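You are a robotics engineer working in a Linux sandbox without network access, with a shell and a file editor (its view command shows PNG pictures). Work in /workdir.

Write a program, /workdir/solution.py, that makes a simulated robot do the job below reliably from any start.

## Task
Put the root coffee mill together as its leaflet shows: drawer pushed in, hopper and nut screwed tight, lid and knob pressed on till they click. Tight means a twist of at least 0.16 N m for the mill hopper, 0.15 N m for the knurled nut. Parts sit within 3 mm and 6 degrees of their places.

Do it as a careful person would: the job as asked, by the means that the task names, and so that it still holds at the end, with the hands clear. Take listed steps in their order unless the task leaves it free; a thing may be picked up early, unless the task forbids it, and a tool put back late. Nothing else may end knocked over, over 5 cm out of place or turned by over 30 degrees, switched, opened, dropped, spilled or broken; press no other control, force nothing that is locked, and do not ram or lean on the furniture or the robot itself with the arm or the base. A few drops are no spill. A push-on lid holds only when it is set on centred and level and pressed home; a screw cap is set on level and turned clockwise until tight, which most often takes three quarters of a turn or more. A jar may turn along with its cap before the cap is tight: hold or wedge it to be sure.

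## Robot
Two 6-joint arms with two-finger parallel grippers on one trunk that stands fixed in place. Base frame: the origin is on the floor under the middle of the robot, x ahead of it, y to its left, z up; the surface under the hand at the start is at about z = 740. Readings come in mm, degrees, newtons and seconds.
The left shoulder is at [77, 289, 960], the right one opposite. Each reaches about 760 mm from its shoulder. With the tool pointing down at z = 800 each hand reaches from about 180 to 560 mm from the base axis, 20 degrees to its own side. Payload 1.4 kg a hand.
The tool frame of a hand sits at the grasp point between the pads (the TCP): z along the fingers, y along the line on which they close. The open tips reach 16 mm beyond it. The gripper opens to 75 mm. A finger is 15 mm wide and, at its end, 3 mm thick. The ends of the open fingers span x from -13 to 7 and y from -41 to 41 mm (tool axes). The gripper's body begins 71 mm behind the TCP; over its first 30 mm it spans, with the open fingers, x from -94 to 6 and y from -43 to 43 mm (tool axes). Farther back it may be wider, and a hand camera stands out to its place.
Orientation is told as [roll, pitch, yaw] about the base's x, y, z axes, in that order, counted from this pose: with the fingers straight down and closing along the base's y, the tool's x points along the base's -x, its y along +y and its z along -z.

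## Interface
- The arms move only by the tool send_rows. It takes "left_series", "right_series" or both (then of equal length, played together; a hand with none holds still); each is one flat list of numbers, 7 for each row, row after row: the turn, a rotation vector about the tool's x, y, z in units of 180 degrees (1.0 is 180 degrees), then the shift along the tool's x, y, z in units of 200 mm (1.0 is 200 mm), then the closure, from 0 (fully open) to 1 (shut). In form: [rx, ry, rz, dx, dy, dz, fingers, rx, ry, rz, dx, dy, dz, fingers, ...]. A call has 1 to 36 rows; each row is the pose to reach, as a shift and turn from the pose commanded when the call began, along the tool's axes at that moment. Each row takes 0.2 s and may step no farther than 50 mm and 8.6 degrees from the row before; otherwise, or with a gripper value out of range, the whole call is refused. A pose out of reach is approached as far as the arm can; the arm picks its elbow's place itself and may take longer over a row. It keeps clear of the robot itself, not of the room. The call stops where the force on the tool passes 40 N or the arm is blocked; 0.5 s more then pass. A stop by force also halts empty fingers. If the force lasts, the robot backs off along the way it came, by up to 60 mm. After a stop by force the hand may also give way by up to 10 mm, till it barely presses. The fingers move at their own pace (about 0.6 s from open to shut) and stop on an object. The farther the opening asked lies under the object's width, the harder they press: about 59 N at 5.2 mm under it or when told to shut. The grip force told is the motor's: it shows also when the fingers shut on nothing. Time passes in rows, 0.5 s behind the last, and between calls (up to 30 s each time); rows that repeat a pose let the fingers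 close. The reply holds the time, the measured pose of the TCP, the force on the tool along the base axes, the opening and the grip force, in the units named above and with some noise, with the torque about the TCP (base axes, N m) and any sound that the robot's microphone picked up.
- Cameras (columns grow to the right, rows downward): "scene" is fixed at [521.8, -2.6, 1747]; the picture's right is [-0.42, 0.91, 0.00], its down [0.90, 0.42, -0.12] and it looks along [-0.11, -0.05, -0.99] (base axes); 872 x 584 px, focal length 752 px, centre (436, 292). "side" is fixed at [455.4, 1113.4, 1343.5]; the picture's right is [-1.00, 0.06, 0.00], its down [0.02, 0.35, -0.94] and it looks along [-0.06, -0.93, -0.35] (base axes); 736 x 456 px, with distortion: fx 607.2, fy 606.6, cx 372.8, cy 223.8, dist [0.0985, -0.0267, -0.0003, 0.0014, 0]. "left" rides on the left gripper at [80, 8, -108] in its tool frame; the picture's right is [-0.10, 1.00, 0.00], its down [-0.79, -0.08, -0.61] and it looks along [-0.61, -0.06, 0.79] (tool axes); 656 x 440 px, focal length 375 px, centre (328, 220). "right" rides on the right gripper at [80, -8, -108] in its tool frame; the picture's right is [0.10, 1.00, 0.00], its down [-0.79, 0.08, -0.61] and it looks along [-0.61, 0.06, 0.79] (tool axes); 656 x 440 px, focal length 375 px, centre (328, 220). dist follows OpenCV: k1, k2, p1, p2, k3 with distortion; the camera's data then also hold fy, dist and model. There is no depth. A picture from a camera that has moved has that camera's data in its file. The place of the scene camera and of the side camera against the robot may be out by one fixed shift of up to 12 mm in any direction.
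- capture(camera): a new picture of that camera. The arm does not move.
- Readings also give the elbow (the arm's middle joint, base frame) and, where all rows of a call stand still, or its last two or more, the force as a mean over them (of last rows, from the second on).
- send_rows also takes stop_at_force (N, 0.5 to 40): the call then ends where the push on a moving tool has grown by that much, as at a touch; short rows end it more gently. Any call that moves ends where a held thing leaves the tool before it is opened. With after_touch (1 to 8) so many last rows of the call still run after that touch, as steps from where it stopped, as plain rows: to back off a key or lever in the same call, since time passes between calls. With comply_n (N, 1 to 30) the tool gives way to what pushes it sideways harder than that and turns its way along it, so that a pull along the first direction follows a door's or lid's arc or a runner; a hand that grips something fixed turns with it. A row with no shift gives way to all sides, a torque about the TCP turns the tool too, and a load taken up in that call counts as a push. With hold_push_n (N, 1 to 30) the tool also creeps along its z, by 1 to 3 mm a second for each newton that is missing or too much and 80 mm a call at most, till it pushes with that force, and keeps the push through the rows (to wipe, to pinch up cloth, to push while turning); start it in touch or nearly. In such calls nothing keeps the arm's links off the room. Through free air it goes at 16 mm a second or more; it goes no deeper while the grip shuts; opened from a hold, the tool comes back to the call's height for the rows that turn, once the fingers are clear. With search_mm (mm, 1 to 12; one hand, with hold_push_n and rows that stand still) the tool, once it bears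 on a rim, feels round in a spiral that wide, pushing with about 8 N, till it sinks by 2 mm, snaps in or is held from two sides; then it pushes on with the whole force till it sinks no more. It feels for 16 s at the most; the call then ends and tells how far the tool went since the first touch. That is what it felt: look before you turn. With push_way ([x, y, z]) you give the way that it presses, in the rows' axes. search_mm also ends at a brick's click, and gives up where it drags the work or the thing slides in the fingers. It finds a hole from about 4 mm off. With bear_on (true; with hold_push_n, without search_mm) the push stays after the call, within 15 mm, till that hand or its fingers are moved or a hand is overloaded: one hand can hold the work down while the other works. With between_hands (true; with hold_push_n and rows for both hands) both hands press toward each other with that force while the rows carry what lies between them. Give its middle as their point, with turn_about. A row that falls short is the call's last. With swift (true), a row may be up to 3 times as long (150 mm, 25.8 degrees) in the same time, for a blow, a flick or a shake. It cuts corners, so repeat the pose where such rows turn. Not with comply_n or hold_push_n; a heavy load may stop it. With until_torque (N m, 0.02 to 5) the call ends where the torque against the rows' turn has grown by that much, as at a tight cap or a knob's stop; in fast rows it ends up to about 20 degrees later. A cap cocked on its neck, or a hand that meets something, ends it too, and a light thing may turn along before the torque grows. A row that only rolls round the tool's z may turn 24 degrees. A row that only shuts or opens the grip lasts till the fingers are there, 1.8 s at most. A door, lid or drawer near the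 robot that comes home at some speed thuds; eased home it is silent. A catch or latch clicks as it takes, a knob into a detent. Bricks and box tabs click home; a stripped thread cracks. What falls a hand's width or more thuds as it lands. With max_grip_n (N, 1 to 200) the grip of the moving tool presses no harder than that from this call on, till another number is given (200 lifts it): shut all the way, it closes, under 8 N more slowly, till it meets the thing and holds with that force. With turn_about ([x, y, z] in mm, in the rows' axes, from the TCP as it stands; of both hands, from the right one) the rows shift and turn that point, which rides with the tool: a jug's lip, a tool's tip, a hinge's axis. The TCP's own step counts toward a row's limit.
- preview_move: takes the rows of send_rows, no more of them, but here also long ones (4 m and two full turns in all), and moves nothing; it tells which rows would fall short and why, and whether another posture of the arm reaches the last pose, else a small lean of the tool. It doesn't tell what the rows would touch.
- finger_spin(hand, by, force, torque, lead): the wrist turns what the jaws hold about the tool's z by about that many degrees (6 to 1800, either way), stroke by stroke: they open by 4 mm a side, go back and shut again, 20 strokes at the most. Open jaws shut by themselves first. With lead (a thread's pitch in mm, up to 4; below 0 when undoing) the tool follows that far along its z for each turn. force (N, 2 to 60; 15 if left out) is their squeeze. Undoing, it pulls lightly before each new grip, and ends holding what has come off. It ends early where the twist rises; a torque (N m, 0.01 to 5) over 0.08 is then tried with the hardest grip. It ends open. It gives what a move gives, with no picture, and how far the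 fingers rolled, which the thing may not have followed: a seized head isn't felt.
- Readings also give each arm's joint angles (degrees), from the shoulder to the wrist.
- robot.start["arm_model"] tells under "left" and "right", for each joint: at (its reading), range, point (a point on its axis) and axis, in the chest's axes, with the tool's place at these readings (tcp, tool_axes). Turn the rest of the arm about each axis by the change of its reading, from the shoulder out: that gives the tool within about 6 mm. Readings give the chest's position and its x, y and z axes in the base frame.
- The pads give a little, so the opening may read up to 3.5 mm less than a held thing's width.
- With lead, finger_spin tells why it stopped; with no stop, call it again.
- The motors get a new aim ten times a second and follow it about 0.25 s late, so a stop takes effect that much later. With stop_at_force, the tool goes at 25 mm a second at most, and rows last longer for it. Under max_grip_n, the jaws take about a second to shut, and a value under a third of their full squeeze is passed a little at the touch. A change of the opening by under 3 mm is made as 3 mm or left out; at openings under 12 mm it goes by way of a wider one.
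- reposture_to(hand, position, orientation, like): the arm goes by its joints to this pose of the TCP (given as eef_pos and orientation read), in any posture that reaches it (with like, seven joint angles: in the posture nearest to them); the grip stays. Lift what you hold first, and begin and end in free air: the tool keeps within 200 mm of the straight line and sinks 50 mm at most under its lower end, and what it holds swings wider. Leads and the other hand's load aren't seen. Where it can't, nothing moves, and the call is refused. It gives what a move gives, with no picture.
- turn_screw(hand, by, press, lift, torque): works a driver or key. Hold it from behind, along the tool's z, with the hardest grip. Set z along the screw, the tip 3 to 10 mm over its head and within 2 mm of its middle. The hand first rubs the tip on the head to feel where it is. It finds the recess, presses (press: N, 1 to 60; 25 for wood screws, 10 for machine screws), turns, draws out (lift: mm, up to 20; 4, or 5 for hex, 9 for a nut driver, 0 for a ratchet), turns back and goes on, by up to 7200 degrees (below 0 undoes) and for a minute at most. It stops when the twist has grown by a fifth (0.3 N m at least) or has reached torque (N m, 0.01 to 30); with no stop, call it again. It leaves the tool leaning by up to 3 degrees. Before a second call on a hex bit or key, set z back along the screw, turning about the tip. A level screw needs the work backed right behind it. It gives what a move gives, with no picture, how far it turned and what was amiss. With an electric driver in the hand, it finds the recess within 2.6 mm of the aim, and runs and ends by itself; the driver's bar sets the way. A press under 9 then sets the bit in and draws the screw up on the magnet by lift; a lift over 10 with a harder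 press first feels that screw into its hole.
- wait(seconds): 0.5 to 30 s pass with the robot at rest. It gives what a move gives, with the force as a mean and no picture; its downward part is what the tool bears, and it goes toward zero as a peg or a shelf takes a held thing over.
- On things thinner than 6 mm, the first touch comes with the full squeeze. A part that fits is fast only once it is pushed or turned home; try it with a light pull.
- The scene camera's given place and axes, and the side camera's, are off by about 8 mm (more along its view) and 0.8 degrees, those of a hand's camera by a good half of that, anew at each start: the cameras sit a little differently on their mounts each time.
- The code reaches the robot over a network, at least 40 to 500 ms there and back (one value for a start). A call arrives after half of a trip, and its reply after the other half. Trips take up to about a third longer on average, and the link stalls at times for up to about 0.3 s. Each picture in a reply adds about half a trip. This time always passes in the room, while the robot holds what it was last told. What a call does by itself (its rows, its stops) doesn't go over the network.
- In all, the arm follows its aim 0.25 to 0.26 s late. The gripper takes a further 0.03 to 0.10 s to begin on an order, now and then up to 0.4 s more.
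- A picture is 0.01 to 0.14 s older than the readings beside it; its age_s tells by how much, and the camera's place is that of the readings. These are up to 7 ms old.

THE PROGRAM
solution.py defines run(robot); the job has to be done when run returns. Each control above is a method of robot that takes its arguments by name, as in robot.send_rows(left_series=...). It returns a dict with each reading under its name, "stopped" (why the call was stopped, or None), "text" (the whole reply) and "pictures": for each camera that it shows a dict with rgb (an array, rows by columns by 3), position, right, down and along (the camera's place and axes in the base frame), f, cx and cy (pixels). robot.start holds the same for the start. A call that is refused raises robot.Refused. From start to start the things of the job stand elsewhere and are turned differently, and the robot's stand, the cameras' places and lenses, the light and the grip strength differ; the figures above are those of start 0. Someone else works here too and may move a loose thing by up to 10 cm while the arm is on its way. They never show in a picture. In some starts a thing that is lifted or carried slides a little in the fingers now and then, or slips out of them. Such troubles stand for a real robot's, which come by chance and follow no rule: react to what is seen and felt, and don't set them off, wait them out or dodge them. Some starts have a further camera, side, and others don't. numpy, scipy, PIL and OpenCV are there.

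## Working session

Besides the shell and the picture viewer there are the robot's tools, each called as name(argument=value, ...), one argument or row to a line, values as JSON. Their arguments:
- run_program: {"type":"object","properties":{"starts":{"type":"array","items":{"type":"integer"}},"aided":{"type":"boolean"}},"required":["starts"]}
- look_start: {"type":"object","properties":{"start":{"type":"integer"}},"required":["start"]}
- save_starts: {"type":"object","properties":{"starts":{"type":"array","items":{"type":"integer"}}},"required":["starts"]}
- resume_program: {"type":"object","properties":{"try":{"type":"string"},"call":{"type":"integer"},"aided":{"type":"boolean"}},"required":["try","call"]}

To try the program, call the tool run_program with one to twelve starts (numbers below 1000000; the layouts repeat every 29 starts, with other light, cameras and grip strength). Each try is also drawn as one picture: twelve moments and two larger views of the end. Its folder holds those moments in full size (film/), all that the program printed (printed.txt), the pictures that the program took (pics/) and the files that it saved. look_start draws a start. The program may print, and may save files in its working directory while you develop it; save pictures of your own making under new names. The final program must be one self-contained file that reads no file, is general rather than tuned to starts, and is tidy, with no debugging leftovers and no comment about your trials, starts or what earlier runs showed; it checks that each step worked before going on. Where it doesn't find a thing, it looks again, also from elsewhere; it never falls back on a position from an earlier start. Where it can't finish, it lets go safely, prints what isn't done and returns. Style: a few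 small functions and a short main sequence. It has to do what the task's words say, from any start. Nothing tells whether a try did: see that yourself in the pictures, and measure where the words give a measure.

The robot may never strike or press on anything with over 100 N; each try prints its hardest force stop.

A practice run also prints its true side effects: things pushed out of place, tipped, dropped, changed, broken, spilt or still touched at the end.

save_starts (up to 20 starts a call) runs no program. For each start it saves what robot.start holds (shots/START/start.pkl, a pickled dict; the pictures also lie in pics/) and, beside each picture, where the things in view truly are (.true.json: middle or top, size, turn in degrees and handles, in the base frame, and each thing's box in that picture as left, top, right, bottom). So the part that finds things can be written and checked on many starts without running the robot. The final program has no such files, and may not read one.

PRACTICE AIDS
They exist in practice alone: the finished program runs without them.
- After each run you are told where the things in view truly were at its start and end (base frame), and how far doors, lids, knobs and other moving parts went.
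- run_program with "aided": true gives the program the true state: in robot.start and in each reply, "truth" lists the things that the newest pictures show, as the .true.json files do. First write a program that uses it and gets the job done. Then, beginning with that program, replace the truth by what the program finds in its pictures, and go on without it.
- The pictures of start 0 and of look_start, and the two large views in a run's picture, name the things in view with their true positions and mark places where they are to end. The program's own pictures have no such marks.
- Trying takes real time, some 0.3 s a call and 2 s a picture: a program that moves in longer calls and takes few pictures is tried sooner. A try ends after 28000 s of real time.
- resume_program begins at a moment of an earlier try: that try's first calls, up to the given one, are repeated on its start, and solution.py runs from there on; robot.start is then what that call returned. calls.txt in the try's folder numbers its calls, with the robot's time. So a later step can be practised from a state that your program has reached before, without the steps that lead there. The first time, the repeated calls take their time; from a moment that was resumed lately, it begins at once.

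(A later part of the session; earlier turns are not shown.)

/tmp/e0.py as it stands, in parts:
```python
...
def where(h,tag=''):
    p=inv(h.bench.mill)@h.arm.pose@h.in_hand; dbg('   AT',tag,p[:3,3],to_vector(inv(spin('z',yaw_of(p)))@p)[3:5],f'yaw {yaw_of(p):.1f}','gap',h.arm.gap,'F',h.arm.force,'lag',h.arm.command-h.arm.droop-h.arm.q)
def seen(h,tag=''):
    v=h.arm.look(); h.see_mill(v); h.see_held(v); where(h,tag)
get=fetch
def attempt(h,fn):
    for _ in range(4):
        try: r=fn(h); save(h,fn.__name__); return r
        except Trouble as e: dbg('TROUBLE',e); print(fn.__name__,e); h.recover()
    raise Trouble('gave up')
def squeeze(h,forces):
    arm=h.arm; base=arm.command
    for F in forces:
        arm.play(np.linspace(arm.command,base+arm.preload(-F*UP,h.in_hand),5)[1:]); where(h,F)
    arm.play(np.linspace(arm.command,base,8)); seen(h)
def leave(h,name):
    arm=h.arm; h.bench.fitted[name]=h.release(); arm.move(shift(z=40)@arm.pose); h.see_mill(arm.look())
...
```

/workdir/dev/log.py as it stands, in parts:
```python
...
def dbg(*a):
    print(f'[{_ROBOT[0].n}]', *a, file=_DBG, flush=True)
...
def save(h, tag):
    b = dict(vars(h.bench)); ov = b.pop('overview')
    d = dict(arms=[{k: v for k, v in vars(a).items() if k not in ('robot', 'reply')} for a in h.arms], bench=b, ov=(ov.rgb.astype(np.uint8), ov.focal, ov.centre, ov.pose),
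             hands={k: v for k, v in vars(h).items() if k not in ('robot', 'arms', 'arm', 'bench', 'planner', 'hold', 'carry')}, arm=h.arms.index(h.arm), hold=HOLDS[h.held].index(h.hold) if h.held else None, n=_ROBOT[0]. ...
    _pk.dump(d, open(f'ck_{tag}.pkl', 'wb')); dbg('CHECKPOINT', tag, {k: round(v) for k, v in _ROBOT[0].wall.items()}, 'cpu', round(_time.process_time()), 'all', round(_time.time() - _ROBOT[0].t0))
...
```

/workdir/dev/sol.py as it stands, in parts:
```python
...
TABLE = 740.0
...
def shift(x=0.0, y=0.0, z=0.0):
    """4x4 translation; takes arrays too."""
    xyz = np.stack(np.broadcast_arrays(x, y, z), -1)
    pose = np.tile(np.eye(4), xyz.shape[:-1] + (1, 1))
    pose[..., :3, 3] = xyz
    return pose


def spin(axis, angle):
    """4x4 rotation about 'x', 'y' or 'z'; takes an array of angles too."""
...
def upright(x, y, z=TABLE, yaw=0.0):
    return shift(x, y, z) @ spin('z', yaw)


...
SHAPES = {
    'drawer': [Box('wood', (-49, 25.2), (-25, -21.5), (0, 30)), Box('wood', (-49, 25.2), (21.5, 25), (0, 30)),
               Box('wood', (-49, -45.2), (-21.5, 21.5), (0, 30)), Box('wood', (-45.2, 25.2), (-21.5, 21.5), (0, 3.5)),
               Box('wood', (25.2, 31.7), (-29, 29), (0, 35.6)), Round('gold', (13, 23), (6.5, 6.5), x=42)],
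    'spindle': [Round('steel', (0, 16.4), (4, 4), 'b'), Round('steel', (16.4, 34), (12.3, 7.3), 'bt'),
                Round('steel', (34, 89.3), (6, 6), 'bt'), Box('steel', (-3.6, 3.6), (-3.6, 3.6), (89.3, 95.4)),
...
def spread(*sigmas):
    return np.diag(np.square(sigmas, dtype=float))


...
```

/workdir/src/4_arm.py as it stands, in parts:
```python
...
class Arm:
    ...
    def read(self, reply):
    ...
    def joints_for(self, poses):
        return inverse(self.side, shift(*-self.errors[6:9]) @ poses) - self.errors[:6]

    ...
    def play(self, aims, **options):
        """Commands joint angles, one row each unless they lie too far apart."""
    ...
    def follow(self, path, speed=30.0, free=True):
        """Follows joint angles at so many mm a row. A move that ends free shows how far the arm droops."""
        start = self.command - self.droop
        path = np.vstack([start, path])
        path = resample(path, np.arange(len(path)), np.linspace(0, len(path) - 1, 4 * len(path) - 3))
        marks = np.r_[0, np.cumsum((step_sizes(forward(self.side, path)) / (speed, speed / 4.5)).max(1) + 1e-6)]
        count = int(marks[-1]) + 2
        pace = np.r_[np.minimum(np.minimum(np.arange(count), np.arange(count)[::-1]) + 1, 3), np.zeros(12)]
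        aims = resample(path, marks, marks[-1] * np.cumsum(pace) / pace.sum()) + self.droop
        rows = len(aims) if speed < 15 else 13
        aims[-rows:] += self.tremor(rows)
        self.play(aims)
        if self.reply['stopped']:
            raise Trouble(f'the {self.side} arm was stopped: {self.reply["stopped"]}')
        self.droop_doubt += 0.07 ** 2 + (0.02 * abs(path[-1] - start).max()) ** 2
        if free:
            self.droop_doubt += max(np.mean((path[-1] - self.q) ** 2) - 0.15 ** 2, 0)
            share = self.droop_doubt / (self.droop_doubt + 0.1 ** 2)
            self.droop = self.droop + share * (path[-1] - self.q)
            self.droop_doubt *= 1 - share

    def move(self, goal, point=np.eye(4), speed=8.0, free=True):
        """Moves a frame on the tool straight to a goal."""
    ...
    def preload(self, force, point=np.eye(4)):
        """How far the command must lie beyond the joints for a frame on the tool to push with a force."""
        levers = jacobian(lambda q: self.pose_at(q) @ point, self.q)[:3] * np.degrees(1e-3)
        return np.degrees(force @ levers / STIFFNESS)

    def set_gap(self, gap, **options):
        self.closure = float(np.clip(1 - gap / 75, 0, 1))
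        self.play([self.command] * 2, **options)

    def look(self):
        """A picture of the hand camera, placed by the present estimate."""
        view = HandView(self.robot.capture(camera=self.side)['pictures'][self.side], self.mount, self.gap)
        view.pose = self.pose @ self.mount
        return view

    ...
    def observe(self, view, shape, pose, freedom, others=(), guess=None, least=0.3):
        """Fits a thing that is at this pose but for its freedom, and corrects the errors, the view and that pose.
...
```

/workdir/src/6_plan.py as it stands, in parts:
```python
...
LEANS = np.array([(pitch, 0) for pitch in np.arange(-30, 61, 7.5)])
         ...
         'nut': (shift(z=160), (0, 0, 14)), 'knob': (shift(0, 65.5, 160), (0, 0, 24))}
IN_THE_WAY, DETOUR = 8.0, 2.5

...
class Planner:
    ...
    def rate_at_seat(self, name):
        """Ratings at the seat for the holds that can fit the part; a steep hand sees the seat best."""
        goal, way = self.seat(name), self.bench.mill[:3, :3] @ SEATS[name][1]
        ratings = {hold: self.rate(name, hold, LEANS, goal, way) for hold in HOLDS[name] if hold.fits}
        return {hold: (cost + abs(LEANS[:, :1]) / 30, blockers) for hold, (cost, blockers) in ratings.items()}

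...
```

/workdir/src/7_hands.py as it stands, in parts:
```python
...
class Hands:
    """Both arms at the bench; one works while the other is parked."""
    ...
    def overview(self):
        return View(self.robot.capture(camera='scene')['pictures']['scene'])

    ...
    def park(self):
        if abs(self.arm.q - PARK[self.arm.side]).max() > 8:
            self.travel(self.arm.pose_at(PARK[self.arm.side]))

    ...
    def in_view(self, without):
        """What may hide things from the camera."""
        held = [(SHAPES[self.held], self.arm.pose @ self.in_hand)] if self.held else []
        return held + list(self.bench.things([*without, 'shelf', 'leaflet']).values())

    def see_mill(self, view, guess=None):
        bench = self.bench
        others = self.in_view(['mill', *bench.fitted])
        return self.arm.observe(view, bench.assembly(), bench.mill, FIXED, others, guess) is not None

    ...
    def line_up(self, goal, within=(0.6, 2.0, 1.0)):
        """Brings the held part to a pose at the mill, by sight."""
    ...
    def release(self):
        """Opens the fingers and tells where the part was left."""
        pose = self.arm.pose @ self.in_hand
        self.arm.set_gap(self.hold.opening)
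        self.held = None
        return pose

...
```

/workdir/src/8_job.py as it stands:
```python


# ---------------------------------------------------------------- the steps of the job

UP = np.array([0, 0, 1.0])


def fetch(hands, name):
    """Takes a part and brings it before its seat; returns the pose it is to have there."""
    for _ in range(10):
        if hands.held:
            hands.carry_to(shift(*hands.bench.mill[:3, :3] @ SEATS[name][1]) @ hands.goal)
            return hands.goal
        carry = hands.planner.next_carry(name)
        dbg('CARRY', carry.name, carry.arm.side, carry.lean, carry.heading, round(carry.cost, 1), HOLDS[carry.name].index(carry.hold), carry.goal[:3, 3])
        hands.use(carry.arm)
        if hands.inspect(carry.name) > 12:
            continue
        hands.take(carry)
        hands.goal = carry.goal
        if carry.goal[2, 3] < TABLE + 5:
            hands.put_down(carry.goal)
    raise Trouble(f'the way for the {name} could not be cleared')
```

```bash
cd /workdir; cat runs/020_start0/dbg.txt | grep -v "fit mill" | cut -c1-170
```

```text
[0] CARRY spindle right [15.  0.] 345 1.6 0 [ 486.9 -106.5  804.5]
[2]   follow l 116 miss [-1.5 -0.8  2.2] 
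[4]   follow r 95 miss [-0.7  0.  -2.5] 
[5]   fit other s=0.69 n=487 d=[11.8  4.4  0.  -0.4 -0.  -5.8]
[5] t=315 take
[7]   follow r 21 miss [-1.2  0.5 -1.3] 
[8]   fit other s=0.67 n=490 d=[ 2.3 -0.9  0.4  0.1 -0.  -0.4]
[9]   follow r 6 miss [ 0.7 -0.3  0.9] 
[10]   fit other s=0.65 n=489 d=[-0.1 -0.1  0.5 -0.   0.   0. ]
[12]   follow r 5 miss [-2.6 -0.  -2.4] 
[13]   fit spindle s=0.51 n=238 d=[-0.2  0.1  0.  -0.   0.2 -0. ]
[14]   follow r 55 miss [ 0.1 -1.  -1.4] 
[14] t=340 line_up
[15]   fit spindle s=0.53 n=238 d=[-0.2 -0.   0.1 -0.1  0.1 -0. ]
[16]   follow r 2 miss [-0.6  0.3 -0.4] 
[17]   follow r 0 miss [-0.1  0.4 -0.8] 
[18]   fit spindle s=0.54 n=238 d=[-0.1  0.1  0.1  0.   0.   0. ]
[18]    AT  [ 0.4 -0.1 81.9] [ 0.  -0.1] yaw -90.0 gap 10.6 F [-1.3 -1.3 -1.2] lag [-0. -0. -0.  0. -0. -0.]
[19]   follow r 2 miss [-0.1 -0.   0.2] contact
[20]   fit spindle s=0.57 n=224 d=[-0.2  0.1  0.  -0.1  0.2 -0. ]
[20]    AT  [ 0.2  0.3 71.5] [-0.   0.2] yaw -89.9 gap 10.6 F [ 0.   0.1 -2.2] lag [-0.   0.  -0.  -0.   0.1  0.1]
[21]   follow r 3 miss [-0.4  0.2  7.2] contact
[22]   fit spindle s=0.56 n=223 d=[-0.2  0.1  0.2 -0.1  0.2  0. ]
[22]    AT  [-0.2 -0.3 64.2] [-0.2 -0.3] yaw -90.0 gap 10.6 F [ 0.9 -0.8  2.1] lag [-0.   0.7  0.5 -0.9  0.1 -0. ]
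[22] t=358 release
[24]   follow r 8 miss [1.4 0.2 3.7] 
[25] CHECKPOINT spindle {'send_rows': 60, 'capture': 5} cpu 7 all 71
[25] CARRY burr right [22.5  0. ] 15 4.3 0 [ 486.9 -106.5  823. ]
[26]   follow r 12 miss [-0.2 -0.1 -1.7] 
[27]   fit burr s=0.58 n=236 d=[-0.9 -0.4  0.5  0.  -0.1 -0. ]
[27] t=370 take
[29]   follow r 22 miss [-0.9 -0.6  0.1] 
[31]   follow r 3 miss [-0.6  0.  -2. ] 
[33]   follow r 0 miss [0.9 0.  0.2] 
[35]   follow r 4 miss [-0.1 -0.2  0.7] 
[36]   fit burr s=0.53 n=98 d=[ 0.1 -0.   0.2  0.  -0.2  0. ]
[37]   follow r 33 miss [-2.3  0.2 -1.1] 
[37] t=396 line_up
[38]   fit burr s=0.60 n=201 d=[ 0.2  0.3  0.1  0.2 -0.6 -0. ]
[39]   follow r 1 miss [2.9 0.9 2.4] 
[40]   follow r 0 miss [-1.  -0.1 -1. ] 
[41]   fit burr s=0.59 n=201 d=[ 0.2  0.3  0.1  0.1 -0.6  0. ]
[42]   follow r 16 miss [-0.5 -0.2 -1.3] 
[42] t=410 line_up
[43]   fit burr s=0.49 n=180 d=[ 0.6  0.4 -0.1  0.2 -0.8 -0. ]
[44]   follow r 0 miss [ 0.7 -0.5  2.2] 
[45]   follow r 0 miss [-0.2  0.1 -0.9] 
[46]   fit burr s=0.56 n=178 d=[ 0.9  0.5 -0.3  0.2 -0.9  0. ]
[47]   follow r 0 miss [-0.2 -0.3  0.6] 
[48]   fit burr s=0.51 n=178 d=[ 0.6  0.4 -0.1  0.2 -0.8 -0. ]
[48]    AT  [-0.2  0.5 92.9] [0.  0.1] yaw -135.1 gap 36.5 F [-0.8 -0.8 -0.3] lag [ 0.   0.   0.  -0.1  0.  -0. ]
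[49]   follow r 2 miss [1.  0.1 2.3] contact
[50]   fit burr s=0.62 n=128 d=[-0.5 -0.   0.5 -0.1 -0.   0. ]
[50]    AT  [-0.1 -0.1 81.8] [-0.1  0.3] yaw -135.0 gap 36.5 F [ 0.   0.6 -1.2] lag [-0.   0.4 -0.1  0.3  0.  -0.1]
[50] t=426 release
[52]   follow r 7 miss [ 1.3 -0.1  3.6] 
[54]   follow r 10 miss [ 1.3 -0.1  0.9] 
[55] CHECKPOINT burr {'send_rows': 131, 'capture': 12} cpu 14 all 156
[55] CARRY hopper right [45.  0.] 45 4.9 0 [ 486.9 -106.5  820. ]
[56]   follow r 25 miss [-0.6  0.3  0.2] 
[57]   fit hopper s=0.63 n=377 d=[-0.4 -0.7  0.7 -0.1 -0.2 -0. ]
[57] t=443 take
[59]   follow r 18 miss [-1.1 -1.6 -3.3] 
[60]   fit hopper s=0.69 n=395 d=[ 0.5  0.9  0.6  0.1 -0.3  0. ]
[61]   follow r 4 miss [0.5 0.5 0.3] 
[62]   fit hopper s=0.63 n=395 d=[ 0.1 -0.1  0.5 -0.2  0.  -0. ]
[64]   follow r 3 miss [-3.6  0.2 -6.7] 
[65]   fit hopper s=0.64 n=349 d=[-4.5 -5.4 -9.6 -6.5  5.9 -0. ]
[65]   SLID 0.38 0.64 [  0.2  -0.6 -18.2   0.5  -1.1  -0. ]
[66]   follow r 4 miss [-1.2 -0.4 -1.3] 
[67]   fit hopper s=0.64 n=349 d=[-0.1 -0.   0.1  0.1 -0.1 -0. ]
[68]   follow r 53 miss [-1.9  1.3  1.3] 
[68] t=474 line_up
[69]   fit hopper s=0.65 n=350 d=[-0.1  0.   0.1  0.2 -0.1  0. ]
[70]   follow r 0 miss [ 0.4  0.1 -1.4] 
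[71]   fit hopper s=0.64 n=350 d=[-0.2 -0.   0.1  0.1 -0.  -0. ]
[72]   follow r 16 miss [-1.4 -0.1 -2.7] 
[72] t=484 line_up
[73]   fit hopper s=0.67 n=329 d=[-0.1  0.1  0.1  0.2 -0.2 -0. ]
[74]   follow r 0 miss [ 0.5 -0.1  1. ] 
[75]   follow r 0 miss [-0.1  0.6  0.1] 
[76]   follow r 0 miss [ 1.2 -0.1  1.3] 
[77]   follow r 0 miss [-1.2 -0.5 -1.3] 
[78]   fit hopper s=0.66 n=328 d=[-0.1  0.1  0.1  0.2 -0.2 -0. ]
[79]   follow r 0 miss [1.2 0.2 1.5] 
[80]   follow r 0 miss [ 0.6 -0.5  0.8] 
[81]   follow r 0 miss [-0.9  0.1 -1.6] 
[82]   follow r 0 miss [0.5 0.1 0.6] 
[83]   fit hopper s=0.66 n=328 d=[-0.2 -0.   0.1  0.2 -0.1  0. ]
[84]   follow r 0 miss [ 0.3 -0.5  0.4] 
[85]   follow r 0 miss [ 0.6 -0.7  0.2] 
[86]   follow r 0 miss [-1.3  0.2 -0.5] 
[87]   follow r 0 miss [ 1.1 -0.7  0.5] 
[87]    AT  [-1.2 -0.8 93.5] [-0.1 -0.1] yaw -150.0 gap 56.2 F [ 2.5  0.7 -1. ] lag [ 0.  -0.1  0.1 -0.1  0.   0. ]
[88]   follow r 3 miss [-0.8  0.   9.3] contact
[89]   fit hopper s=0.67 n=328 d=[-0.4 -0.3  0.1 -0.1 -0.  -0. ]
[89]    AT  [-0.   0.6 85.8] [-0.  -0.2] yaw -150.0 gap 56.2 F [-2.3 -0.9  3.6] lag [ 0.   1.3  0.3 -1.3 -0.1 -0. ]
[89] CHECKPOINT hopper_on {'send_rows': 240, 'capture': 17} cpu 25 all 280
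[90]    AT 3 [ 0.3  1.1 85.3] [-0.1 -0.1] yaw -150.1 gap 56.2 F [-1.8 -0.6  5.6] lag [ 0.   2.3  1.1  1.  -0.2 -0.1]
[91]    AT 6 [ 0.4  1.8 84.5] [-0.2  0. ] yaw -150.1 gap 56.2 F [-1.8 -1.   7.5] lag [ 0.   3.2  1.8  3.3 -0.4 -0.1]
[93]   fit hopper s=0.67 n=328 d=[-0.4 -0.4  0.1 -0.2 -0.  -0. ]
[93]    AT  [-0.1  0.4 85.8] [-0.  -0.2] yaw -150.1 gap 56.2 F [-4.  -2.5  2.5] lag [ 0.1  1.2  0.4 -1.3 -0.1 -0.1]
[93] range [ 14.   37.   48.5  56.9  60.9  57.8  57.8  61.   57.9  49.5  37.2  14.1 -15.1]
[94]    TQ -10.0 T [ 3. -8. 15.] F [ 0.1 -1.5  3.7] lag [ 0.2  1.1  1.1 -2.3 -0.9  1.2] z 85.8 gap 56.2 54.7
[95]    TQ -20.0 T [-20.   4.  12.] F [-1.8 -2.   1.7] lag [ 0.3  1.5  0.1 -1.  -1.2  1.5] z 85.9 gap 56.2 55.2
[96]    TQ -30.0 T [ -2. -18.  13.] F [-8.6 -4.5  0.9] lag [ 0.1  1.7 -0.5 -0.1 -0.7  1.5] z 85.8 gap 56.2 55.1
[97]    TQ -40.0 T [-27.   7.  12.] F [-6.4 -4.4  1.1] lag [ 0.1  2.  -1.2  0.8 -0.7  2.1] z 86.0 gap 56.2 55.4
[98]   fit hopper s=0.60 n=330 d=[-1.3  0.1  0.  -0.1  1.2  0. ]
[98]    AT  [ 0.1  0.2 85.6] [-0.1  0.2] yaw 172.1 gap 56.2 F [-6.4 -4.4  1.1] lag [ 0.1  2.  -1.2  0.8 -0.7  2.1]
[98] t=546 release
[100]   follow r 8 miss [5.2 0.8 6.1] 
[103]   follow r 105 miss [-2.1 -0.2  3.8] 
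```

View /workdir/runs/020_start0/film.png

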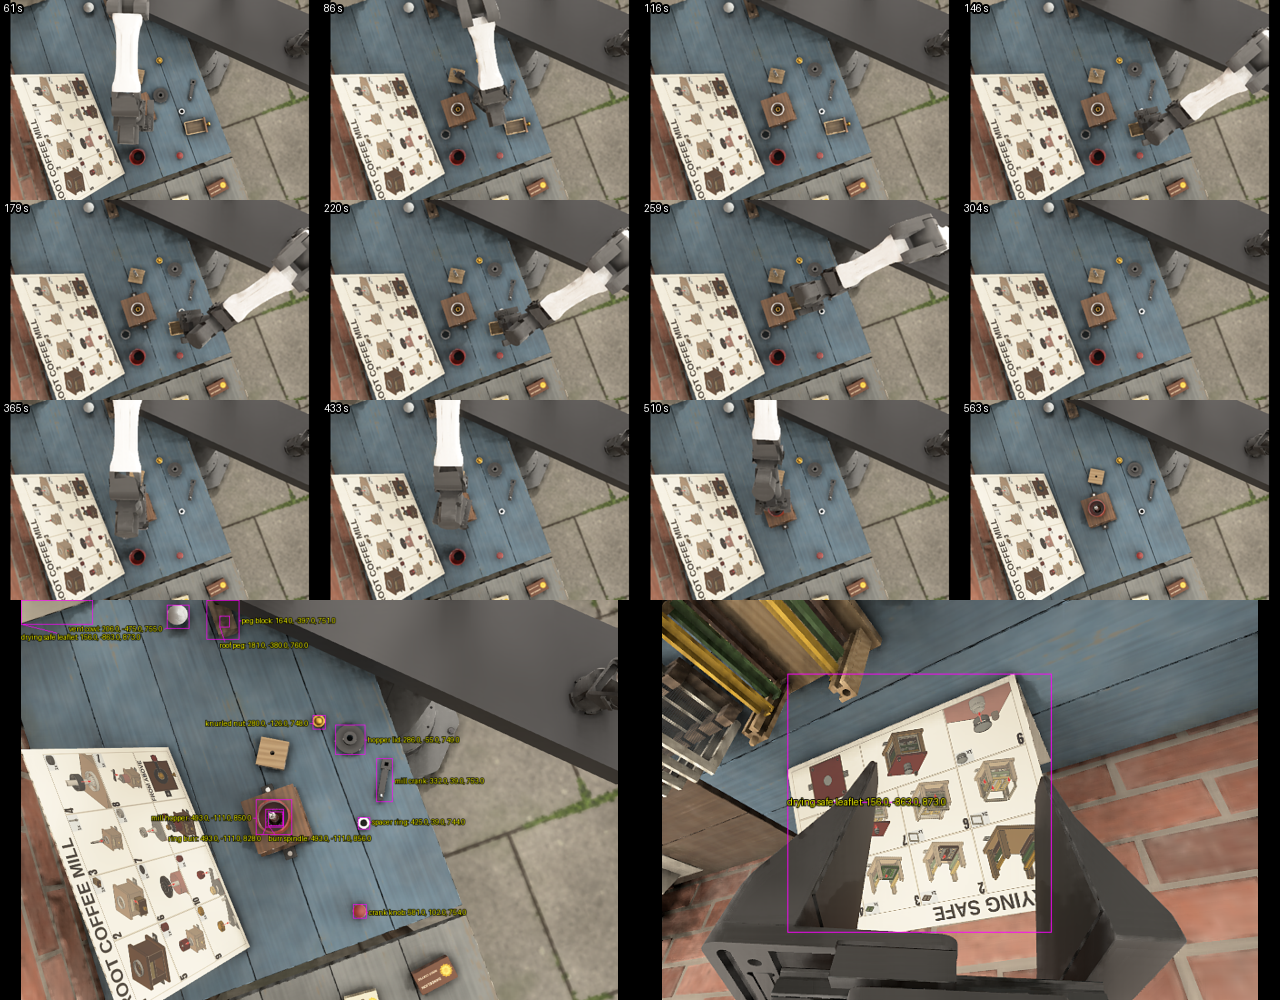

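```bash
cd /workdir && python3 - <<'E'
p='src/4_arm.py'; s=open(p).read()
s=s.replace("- 0.15 ** 2, 0)","- 0.3 ** 2, 0)")
s=s.replace("""    def set_gap(self""","""    def relax(self):
        \"\"\"Takes the strain out of a hand that is in touch.\"\"\"
        self.play(np.linspace(self.command, self.q + self.droop, 4)[1:])

    def set_gap(self""")
open(p,'w').write(s)
p='src/7_hands.py'; s=open(p).read()
s=s.replace("""        pose = self.arm.pose @ self.in_hand
        self.arm.set_gap(self.hold.opening)""","""        pose = self.arm.pose @ self.in_hand
        self.arm.relax()
        self.arm.set_gap(self.hold.opening)""")
open(p,'w').write(s)
p='src/6_plan.py'; s=open(p).read()
a=s.index("SEATS = "); b=s.index("IN_THE_WAY")
s=s[:a]+"""SEATS = {'drawer': (shift(48, 0, 13), (60, 0, 0)), 'spindle': (shift(z=64.2), (0, 0, 32)),
         'burr': (shift(z=82), (0, 0, 92)), 'hopper': (shift(z=80), (0, 0, 94)), 'lid': (shift(z=125), (0, 0, 49)),
         'spacer': (shift(z=143), (0, 0, 31)), 'crank': (upright(0, 0, 153, 90), (0, 0, 21)),
         'nut': (shift(z=161), (0, 0, 13)), 'knob': (shift(0, 65.5, 160), (0, 0, 24))}
TWIST = {'hopper': 0.16, 'nut': 0.15}
STROKE = 60
"""+s[b:]
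s=s.replace("""        return {hold: (cost + abs(LEANS[:, :1]) / 30, blockers) for hold, (cost, blockers) in ratings.items()}""",
"""        turns = range(STROKE // 15 + 1 if name in TWIST else 1)
        return {hold: (np.mean([np.roll(cost, turn, -1) for turn in turns], 0) + abs(LEANS[:, :1]) / 30, blockers)
                for hold, (cost, blockers) in ratings.items()}""")
open(p,'w').write(s)
p='src/8_job.py'; s=open(p).read()
s=s.replace("hands.goal = carry.goal","hands.goal, hands.nominal = carry.goal, carry.tool")
open(p,'w').write(s)
E
cat > /tmp/e1.py <<'E'

def spindle(h):
    goal=get(h,'spindle'); arm=h.arm
    h.line_up(shift(z=18)@goal); where(h)
    arm.move(shift(z=-5)@goal,h.in_hand,speed=3,free=False); seen(h)
    leave(h,'spindle'); h.bench.fitted['spindle']=goal
def over(h,name,high,depth,within=(0.7,2,1)):
    goal=get(h,name); arm=h.arm; top=174-(goal[2,3]-TABLE)
    if top>high+12: h.line_up(shift(z=top)@goal,within if name in('lid','spacer') else (2,3,1.5)); arm.move(shift(z=high+2)@goal,h.in_hand,speed=5,free=name not in('lid','spacer'))
    if name in('lid','spacer') : seen(h)
    else: h.line_up(shift(z=high)@goal,within); where(h)
    arm.move(shift(z=-depth)@goal,h.in_hand,speed=2,free=False); seen(h); return goal
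def burr(h):
    goal=over(h,'burr',10,3); leave(h,'burr'); h.bench.fitted['burr']=shift(z=-2)@goal; h.arm.move(shift(z=50)@h.arm.pose)
def about(h,ang):
    return h.bench.mill@spin('z',ang)@inv(h.bench.mill)
def tq(h,tag):
    a=h.arm; T=np.array(a.reply[a.side+'_ft_torque']); dbg('   TQ',tag,'T',T*100,'F',a.force,'lag',a.command-a.droop-a.q,'gap',a.gap); return T[2]
def screw(h,name,goal,grip,stop=0.55):
    arm=h.arm; total=0; tool=h.nominal; hold=h.hold
    for k in range(24):
        T0=shift(z=-3)@goal@inv(h.in_hand) if k==0 else shift(z=-2)@arm.pose
        for a in range(0,STROKE,10):
            A=-np.linspace(a,a+10,6)[1:]
            arm.play(arm.joints_for(about(h,A)@T0)+arm.droop); total+=10
            t=tq(h,total)
            if t>stop: break
        arm.relax(); arm.set_gap(hold.opening); h.held=None
        if t<=stop: arm.move(shift(z=2)@goal@tool,speed=20)
        v=arm.look(); h.see_mill(v); p=arm.observe(v,SHAPES[name],shift(z=2)@goal,spread(.3,.3,3,.3,.3,.01),h.in_view([name]))
        dbg('CAP',None if p is None else (inv(h.bench.mill)@p)[:3,3])
        if t>stop: break
        arm.set_gap(0,max_grip_n=grip)
    arm.set_gap(hold.opening,max_grip_n=200); h.bench.fitted[name]=goal; arm.move(shift(z=50)@arm.pose); h.see_mill(arm.look())
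def hopper(h):
    goal=over(h,'hopper',13,0,(1,2,1)); save(h,'hopper_on'); screw(h,'hopper',goal,20)
def press(h,name,goal):
    arm=h.arm; base=arm.command; save(h,name+'_on')
    for F in (4,8,12,16,20,24,28):
        arm.play(np.linspace(arm.command,base+arm.preload(-F*UP,h.in_hand),5)[1:]); where(h,F)
        if 'click' in arm.reply['text']: dbg(arm.reply['text']); break
    arm.play(np.linspace(arm.command,base,8)); seen(h); leave(h,name); h.bench.fitted[name]=goal
def lid(h):
    press(h,'lid',over(h,'lid',10,2))
def spacer(h):
    goal=over(h,'spacer',12,3); leave(h,'spacer'); h.bench.fitted['spacer']=goal
def crank(h):
    goal=over(h,'crank',19,4,(0.5,2,1)); save(h,'crank_on'); squeeze(h,(3,)); leave(h,'crank'); h.bench.fitted['crank']=goal
def nut(h):
    goal=over(h,'nut',11,0,(0.5,2,1)); save(h,'nut_on'); screw(h,'nut',goal,40)
def knob(h):
    press(h,'knob',over(h,'knob',22,2,(0.5,2,1)))
E
cat > /tmp/e2.py <<'E'
def run(robot):
    h=Hands(robot); save(h,'init')
    for f in (drawer,spindle,burr,hopper,lid,spacer,crank,nut,knob): attempt(h,f)
    h.park(); h.overview()
E
dev/build.sh /tmp/e0.py /tmp/e1.py /tmp/e2.py dev/log.py
```

```text
(no output)
```

run_program(
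  starts=[29,3,4],
)

```text
start 29: the program ran to its end; ended at 2013 s after 823 calls; force stops 0; side effects: none; picture: runs/021_start29/film.png
truly, at the start (base frame, mm): mill drawer middle [452.0, 117.0, 758.0], turned -143.0 degrees; burr spindle middle [376.0, -180.0, 794.0], turned -166.0 degrees; ring burr middle [597.0, -118.0, 748.0], turned 80.0 degrees; spacer ring middle [425.0, 39.0, 744.0], turned -42.0 degrees; mill crank middle [332.0, 39.0, 753.0], turned 14.0 degrees; mill hopper middle [651.0, -40.0, 765.0], turned -172.0 degrees; hopper lid middle [403.0, -62.0, 749.0], turned -170.0 degrees; knurled nut middle [280.0, -126.0, 748.0], turned 88.0 degrees; crank knob middle [581.0, 102.0, 754.0], turned -159.0 degrees; spindle block middle [376.0, -180.0, 748.0], turned -166.0 degrees; roof peg middle [181.0, -380.0, 760.0], turned -135.0 degrees; leaf drying tray middle [65.0, -305.0, 751.0], turned -135.0 degrees; peg block middle [164.0, -397.0, 751.0], turned -135.0 degrees; roof peg middle [147.0, -414.0, 760.0], turned -135.0 degrees; coffee mill leaflet middle [665.0, -279.0, 873.0], turned -131.0 degrees; root coffee carton middle [627.0, 278.0, 750.0], turned -38.0 degrees
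truly, at the end (base frame, mm): mill drawer middle [480.0, -97.0, 770.0], turned -135.0 degrees; burr spindle middle [493.0, -111.0, 856.0], turned -104.0 degrees; ring burr middle [493.0, -111.0, 828.0], turned 84.0 degrees; spacer ring middle [493.0, -111.0, 887.0], turned -49.0 degrees; mill crank middle [301.0, -349.0, 749.0], turned 154.0 degrees; mill hopper middle [493.0, -111.0, 845.0], turned -64.0 degrees; hopper lid middle [493.0, -111.0, 874.0], turned 140.0 degrees; knurled nut middle [493.0, -111.0, 915.0], turned 136.0 degrees; crank knob middle [20.0, 162.0, 58.0], turned -99.0 degrees; roof peg middle [147.0, -414.0, 760.0], turned -135.0 degrees; root drying tray middle [83.0, -507.0, 751.0], turned -135.0 degrees; vent cowl middle [206.0, -475.0, 755.0], turned -135.0 degrees; roof peg middle [181.0, -380.0, 760.0], turned -135.0 degrees; peg block middle [164.0, -397.0, 751.0], turned -135.0 degrees; leaf drying tray middle [65.0, -305.0, 751.0], turned -135.0 degrees; drying safe leaflet middle [156.0, -863.0, 873.0], turned -135.0 degrees
truly, parts that move: yellow mailer right inner wall turns from 90 (shut) to 0 (open) degrees: 0 at the start, 0 to 0 on the way, 0 at the end; yellow mailer right lid wing turns from 90 (shut) to 0 (open) degrees: 0 at the start, 0 to 0 on the way, 0 at the end; yellow mailer right back ear turns from 90 (shut) to 0 (open) degrees: 0 at the start, 0 to 0 on the way, 0 at the end; yellow mailer right outer wall turns from 90 (shut) to 0 (open) degrees: -0 at the start, -0 to -0 on the way, -0 at the end; yellow mailer right wall top turns from 90 (shut) to 0 (open) degrees: 0 at the start, 0 to 0 on the way, 0 at the end
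drawer the left arm was stopped: stopped in row 7 (left hand): the held thing left the tool; the commanded pose is now the measured one
spacer the spacer is not where it was

start 3: the program crashed; ended at 1338 s after 532 calls; force stops 0; side effects: none; picture: runs/021_start3/film.png
truly, at the start (base frame, mm): mill drawer middle [576.0, 80.0, 758.0], turned -179.0 degrees; burr spindle middle [497.0, -313.0, 794.0], turned -143.0 degrees; ring burr middle [437.0, -264.0, 748.0], turned 63.0 degrees; spacer ring middle [313.0, -37.0, 744.0], turned 108.0 degrees; mill crank middle [290.0, -202.0, 753.0], turned -73.0 degrees; mill hopper middle [666.0, -25.0, 765.0], turned 133.0 degrees; hopper lid middle [323.0, -309.0, 749.0], turned -169.0 degrees; knurled nut middle [407.0, -61.0, 748.0], turned 39.0 degrees; crank knob middle [482.0, 12.0, 754.0], turned -104.0 degrees; roof peg middle [216.0, -416.0, 760.0], turned -135.0 degrees; peg block middle [199.0, -433.0, 751.0], turned -135.0 degrees; roof peg middle [182.0, -450.0, 760.0], turned -135.0 degrees; spindle block middle [497.0, -313.0, 748.0], turned -143.0 degrees; leaf drying tray middle [100.0, -341.0, 751.0], turned -135.0 degrees; vent cowl middle [242.0, -511.0, 755.0], turned -135.0 degrees; root drying tray middle [118.0, -542.0, 751.0], turned -135.0 degrees
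truly, at the end (base frame, mm): mill drawer middle [515.0, -133.0, 770.0], turned -135.0 degrees; burr spindle middle [500.0, -272.0, 777.0], turned 124.0 degrees; ring burr middle [528.0, -146.0, 828.0], turned 78.0 degrees; spacer ring middle [505.0, -232.0, 756.0], turned -46.0 degrees; mill crank middle [356.0, -288.0, 753.0], turned 23.0 degrees; mill hopper middle [528.0, -146.0, 845.0], turned -75.0 degrees; hopper lid middle [499.0, -281.0, 781.0], turned 167.0 degrees; knurled nut middle [506.0, -219.0, 752.0], turned -69.0 degrees; crank knob middle [482.0, 12.0, 754.0], turned -104.0 degrees; spindle block middle [495.0, -313.0, 748.0], turned -143.0 degrees; coffee mill leaflet middle [660.0, -393.0, 873.0], turned -132.0 degrees; roof peg middle [216.0, -416.0, 760.0], turned -135.0 degrees; peg block middle [199.0, -433.0, 751.0], turned -135.0 degrees; vent cowl middle [242.0, -511.0, 755.0], turned -135.0 degrees; roof peg middle [182.0, -450.0, 760.0], turned -135.0 degrees; leaf drying tray middle [100.0, -341.0, 751.0], turned -135.0 degrees
truly, parts that move: yellow mailer right inner wall turns from 90 (shut) to 0 (open) degrees: 0 at the start, 0 to 0 on the way, 0 at the end; yellow mailer right wall top turns from 90 (shut) to 0 (open) degrees: 0 at the start, 0 to 0 on the way, 0 at the end; yellow mailer right back ear turns from 90 (shut) to 0 (open) degrees: 0 at the start, 0 to 0 on the way, 0 at the end
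olution.py", line 1267, in attempt
    try: r=fn(h); save(h,fn.__name__); return r
           ~~^^^
  File "solution.py", line 1342, in nut
    goal=over(h,'nut',11,0,(0.5,2,1)); save(h,'nut_on'); screw(h,'nut',goal,40)
  File "solution.py", line 1303, in over
    else: h.line_up(shift(z=high)@goal,within); where(h)
          ~~~~~~~~~^^^^^^^^^^^^^^^^^^^^^^^^^^^
  File "solution.py", line 1398, in traced
    return fn(self, *a, **k)
  File "solution.py", line 1201, in line_up
    arm.settle(goal, self.in_hand, within)
    ~~~~~~~~~~^^^^^^^^^^^^^^^^^^^^^^^^^^^^
  File "solution.py", line 657, in settle
    raise Trouble(f'the {self.side} hand is held up')
<run_path>.Trouble: the right hand is held up

During handling of the above exception, another exception occurred:

Traceback (most recent call last):
  File "solution.py", line 1408, in run
    return _run(_Log(robot))
  File "solution.py", line 1347, in run
    for f in (drawer,spindle,burr,hopper,lid,spacer,crank,nut,knob): attempt(h,f)
                                                                     ~~~~~~~^^^^^
  File "solution.py", line 1268, in attempt
    except Trouble as e: dbg('TROUBLE',e); print(fn.__name__,e); h.recover()
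                                                                 ~~~~~~~~~^^
  File "solution.py", line 1228, in recover
    self.put_down(self.origin)
    ~~~~~~~~~~~~~^^^^^^^^^^^^^
  File "solution.py", line 1398, in traced
    return fn(self, *a, **k)
  File "solution.py", line 1215, in put_down
    self.carry_to(shift(z=20) @ goal)
    ~~~~~~~~~~~~~^^^^^^^^^^^^^^^^^^^^
  File "solution.py", line 1191, in carry_to
    self.travel(goal @ inv(self.in_hand))
    ~~~~~~~~~~~^^^^^^^^^^^^^^^^^^^^^^^^^^
  File "solution.py", line 1086, in travel
    self.arm.follow(self.planner.route(self.arm, goal, load))
    ~~~~~~~~~~~~~~~^^^^^^^^^^^^^^^^^^^^^^^^^^^^^^^^^^^^^^^^^^
  File "solution.py", line 1402, in _f
    q0 = self.q; _follow(self, path, *a, **k)
                 ~~~~~~~^^^^^^^^^^^^^^^^^^^^^
  File "solution.py", line 627, in follow
    raise Trouble(f'the {self.side} arm was stopped: {self.reply["stopped"]}')
<run_path>.Trouble: the right arm was stopped: stopped in row 8 (right hand): the held thing left the tool; the commanded pose is now the measured one

start 4: the program ran to its end; ended at 1751 s after 782 calls; force stops 0; side effects: mill knob on the floor; picture: runs/021_start4/film.png
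truly, at the start (base frame, mm): mill drawer middle [367.0, 100.0, 758.0], turned -112.0 degrees; burr spindle middle [627.0, -8.0, 794.0], turned -101.0 degrees; ring burr middle [543.0, -199.0, 748.0], turned -101.0 degrees; spacer ring middle [298.0, -69.0, 744.0], turned -39.0 degrees; mill crank middle [378.0, -26.0, 753.0], turned 68.0 degrees; mill hopper middle [631.0, 213.0, 765.0], turned 12.0 degrees; hopper lid middle [467.0, -107.0, 749.0], turned 59.0 degrees; knurled nut middle [505.0, 319.0, 748.0], turned 173.0 degrees; crank knob middle [494.0, 232.0, 754.0], turned 141.0 degrees; leaf drying tray middle [362.0, -320.0, 751.0], turned -90.0 degrees; roof peg middle [497.0, -291.0, 760.0], turned -90.0 degrees; peg block middle [497.0, -315.0, 751.0], turned -90.0 degrees; roof peg middle [497.0, -339.0, 760.0], turned -90.0 degrees; spindle block middle [627.0, -8.0, 748.0], turned -101.0 degrees; root coffee carton middle [347.0, 490.0, 750.0], turned 7.0 degrees
truly, at the end (base frame, mm): mill drawer middle [508.0, 121.0, 770.0], turned -90.0 degrees; burr spindle middle [527.0, 120.0, 856.0], turned 173.0 degrees; ring burr middle [527.0, 119.0, 828.0], turned -65.0 degrees; spacer ring middle [527.0, 120.0, 887.0], turned 0.0 degrees; mill crank middle [493.0, 125.0, 901.0], turned 173.0 degrees; mill hopper middle [527.0, 120.0, 845.0], turned 134.0 degrees; hopper lid middle [527.0, 120.0, 874.0], turned 89.0 degrees; knurled nut middle [526.0, 120.0, 914.0], turned -140.0 degrees; crank knob middle [257.0, 249.0, 13.0], turned 117.0 degrees; root coffee carton middle [347.0, 490.0, 750.0], turned 7.0 degrees; flower drying tray middle [362.0, -470.0, 751.0], turned -90.0 degrees; yellow mailer right front ear middle [322.0, 671.0, 741.0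], turned to -0.0 degrees (shut 90.0, open 0.0); yellow mailer right inner wall middle [405.0, 594.0, 741.0], turned to 0.0 degrees (shut 90.0, open 0.0); yellow mailer right wall top middle [405.0, 627.0, 741.0], turned to 0.0 degrees (shut 90.0, open 0.0); leaf drying tray middle [362.0, -320.0, 751.0], turned -90.0 degrees
truly, parts that move: yellow mailer right front ear turns from 90 (shut) to 0 (open) degrees: -0 at the start, -0 to -0 on the way, -0 at the end; yellow mailer right inner wall turns from 90 (shut) to 0 (open) degrees: 0 at the start, 0 to 0 on the way, 0 at the end; yellow mailer right wall top turns from 90 (shut) to 0 (open) degrees: 0 at the start, 0 to 0 on the way, 0 at the end; yellow mailer right outer wall turns from 90 (shut) to 0 (open) degrees: -0 at the start, -0 to -0 on the way, -0 at the end; yellow mailer right back ear turns from 90 (shut) to 0 (open) degrees: 0 at the start, 0 to 0 on the way, 0 at the end
spindle the right hand is held up
knob the knob is not where it was
```

```bash
cd /workdir; f=runs/021_start4/dbg.txt; grep CHECKP $f; awk '/CHECKPOINT hopper_on/,/CHECKPOINT hopper /' $f | grep -E "TQ|CAP|send_rows" | awk '{ if ($2=="TQ") printf "%s ", $0 ~ /\]/ ? $3":"gensub(/.*T \[[ ]*[^ ]+[ ]+[^ ]+[ ]+([^]]+)\] F.*/,"\\1",1) : ""; else if ($2=="CAP") print $0 }'
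```

```text
[17] CHECKPOINT init {'capture': 4, 'send_rows': 27} cpu 10 all 42
[54] CHECKPOINT drawer {'capture': 9, 'send_rows': 93} cpu 16 all 120
[107] CHECKPOINT spindle {'capture': 17, 'send_rows': 223} cpu 53 all 294
[138] CHECKPOINT burr {'capture': 21, 'send_rows': 288} cpu 60 all 370
[165] CHECKPOINT hopper_on {'capture': 26, 'send_rows': 358} cpu 67 all 452
[353] CHECKPOINT hopper {'capture': 35, 'send_rows': 768} cpu 81 all 884
[375] CHECKPOINT lid_on {'capture': 39, 'send_rows': 821} cpu 86 all 947
[388] CHECKPOINT lid {'capture': 41, 'send_rows': 853} cpu 88 all 981
[410] CHECKPOINT spacer {'capture': 45, 'send_rows': 899} cpu 93 all 1037
[440] CHECKPOINT crank_on {'capture': 50, 'send_rows': 986} cpu 103 all 1139
[447] CHECKPOINT crank {'capture': 50, 'send_rows': 998} cpu 105 all 1153
[472] CHECKPOINT nut_on {'capture': 54, 'send_rows': 1074} cpu 112 all 1240
[739] CHECKPOINT nut {'capture': 67, 'send_rows': 1865} cpu 135 all 2066
[766] CHECKPOINT knob_on {'capture': 72, 'send_rows': 1916} cpu 143 all 2130
[779] CHECKPOINT knob {'capture': 73, 'send_rows': 1952} cpu 145 all 2169
10:16. 20:14. 30:12. 40:13. 50:12. 60:17. [175] CAP [ 0.1  0.2 85.2]
70:10. 80:10. 90:12. 100:15. 110:13. 120:13. [186] CAP [ 0.   0.  84.7]
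130:16. 140:13. 150:15. 160:13. 170:12. 180:19. [197] CAP [ 0.  -0.1 84.2]
190:17. 200:11. 210:12. 220:11. 230:14. 240:14. [208] CAP [-0.  -0.1 83.6]
250:16. 260:15. 270:10. 280:10. 290:12. 300:12. [219] CAP [ 0.   0.1 83. ]
310:14. 320:12. 330:11. 340:14. 350:10. 360:14. [230] CAP [-0.   0.  82.5]
370:16. 380:10. 390:13. 400:14. 410:12. 420:17. [241] CAP [-0.  -0.  83.3]
430:12. 440:12. 450:14. 460:10. 470:13. 480:11. [252] CAP [ 0.   0.1 82.6]
490:14. 500:10. 510:15. 520:14. 530:10. 540:13. [263] CAP [ 0.   0.1 82.3]
550:13. 560:16. 570:17. 580:12. 590:11. 600:11. [274] CAP [ 0.  -0.  82.1]
610:12. 620:12. 630:14. 640:12. 650:12. 660:13. [285] CAP [ 0.  -0.  81.9]
670:16. 680:10. 690:12. 700:15. 710:13. 720:16. [296] CAP [-0.  -0.  81.6]
730:17. 740:13. 750:16. 760:10. 770:14. 780:13. [307] CAP [-0.  -0.  81.5]
790:14. 800:14. 810:15. 820:15. 830:12. 840:15. [318] CAP [-0.   0.  81.2]
850:12. 860:11. 870:15. 880:15. 890:15. 900:12. [329] CAP [ 0.  -0.  81.1]
910:15. 920:15. 930:11. 940:9. 950:14. 960:13. [340] CAP [-0.  -0.  80.4]
970:14. 980:11. 990:12. 1000:45. 1010:33. 1020:81. [350] CAP [-0.1 -0.  80.1]
```

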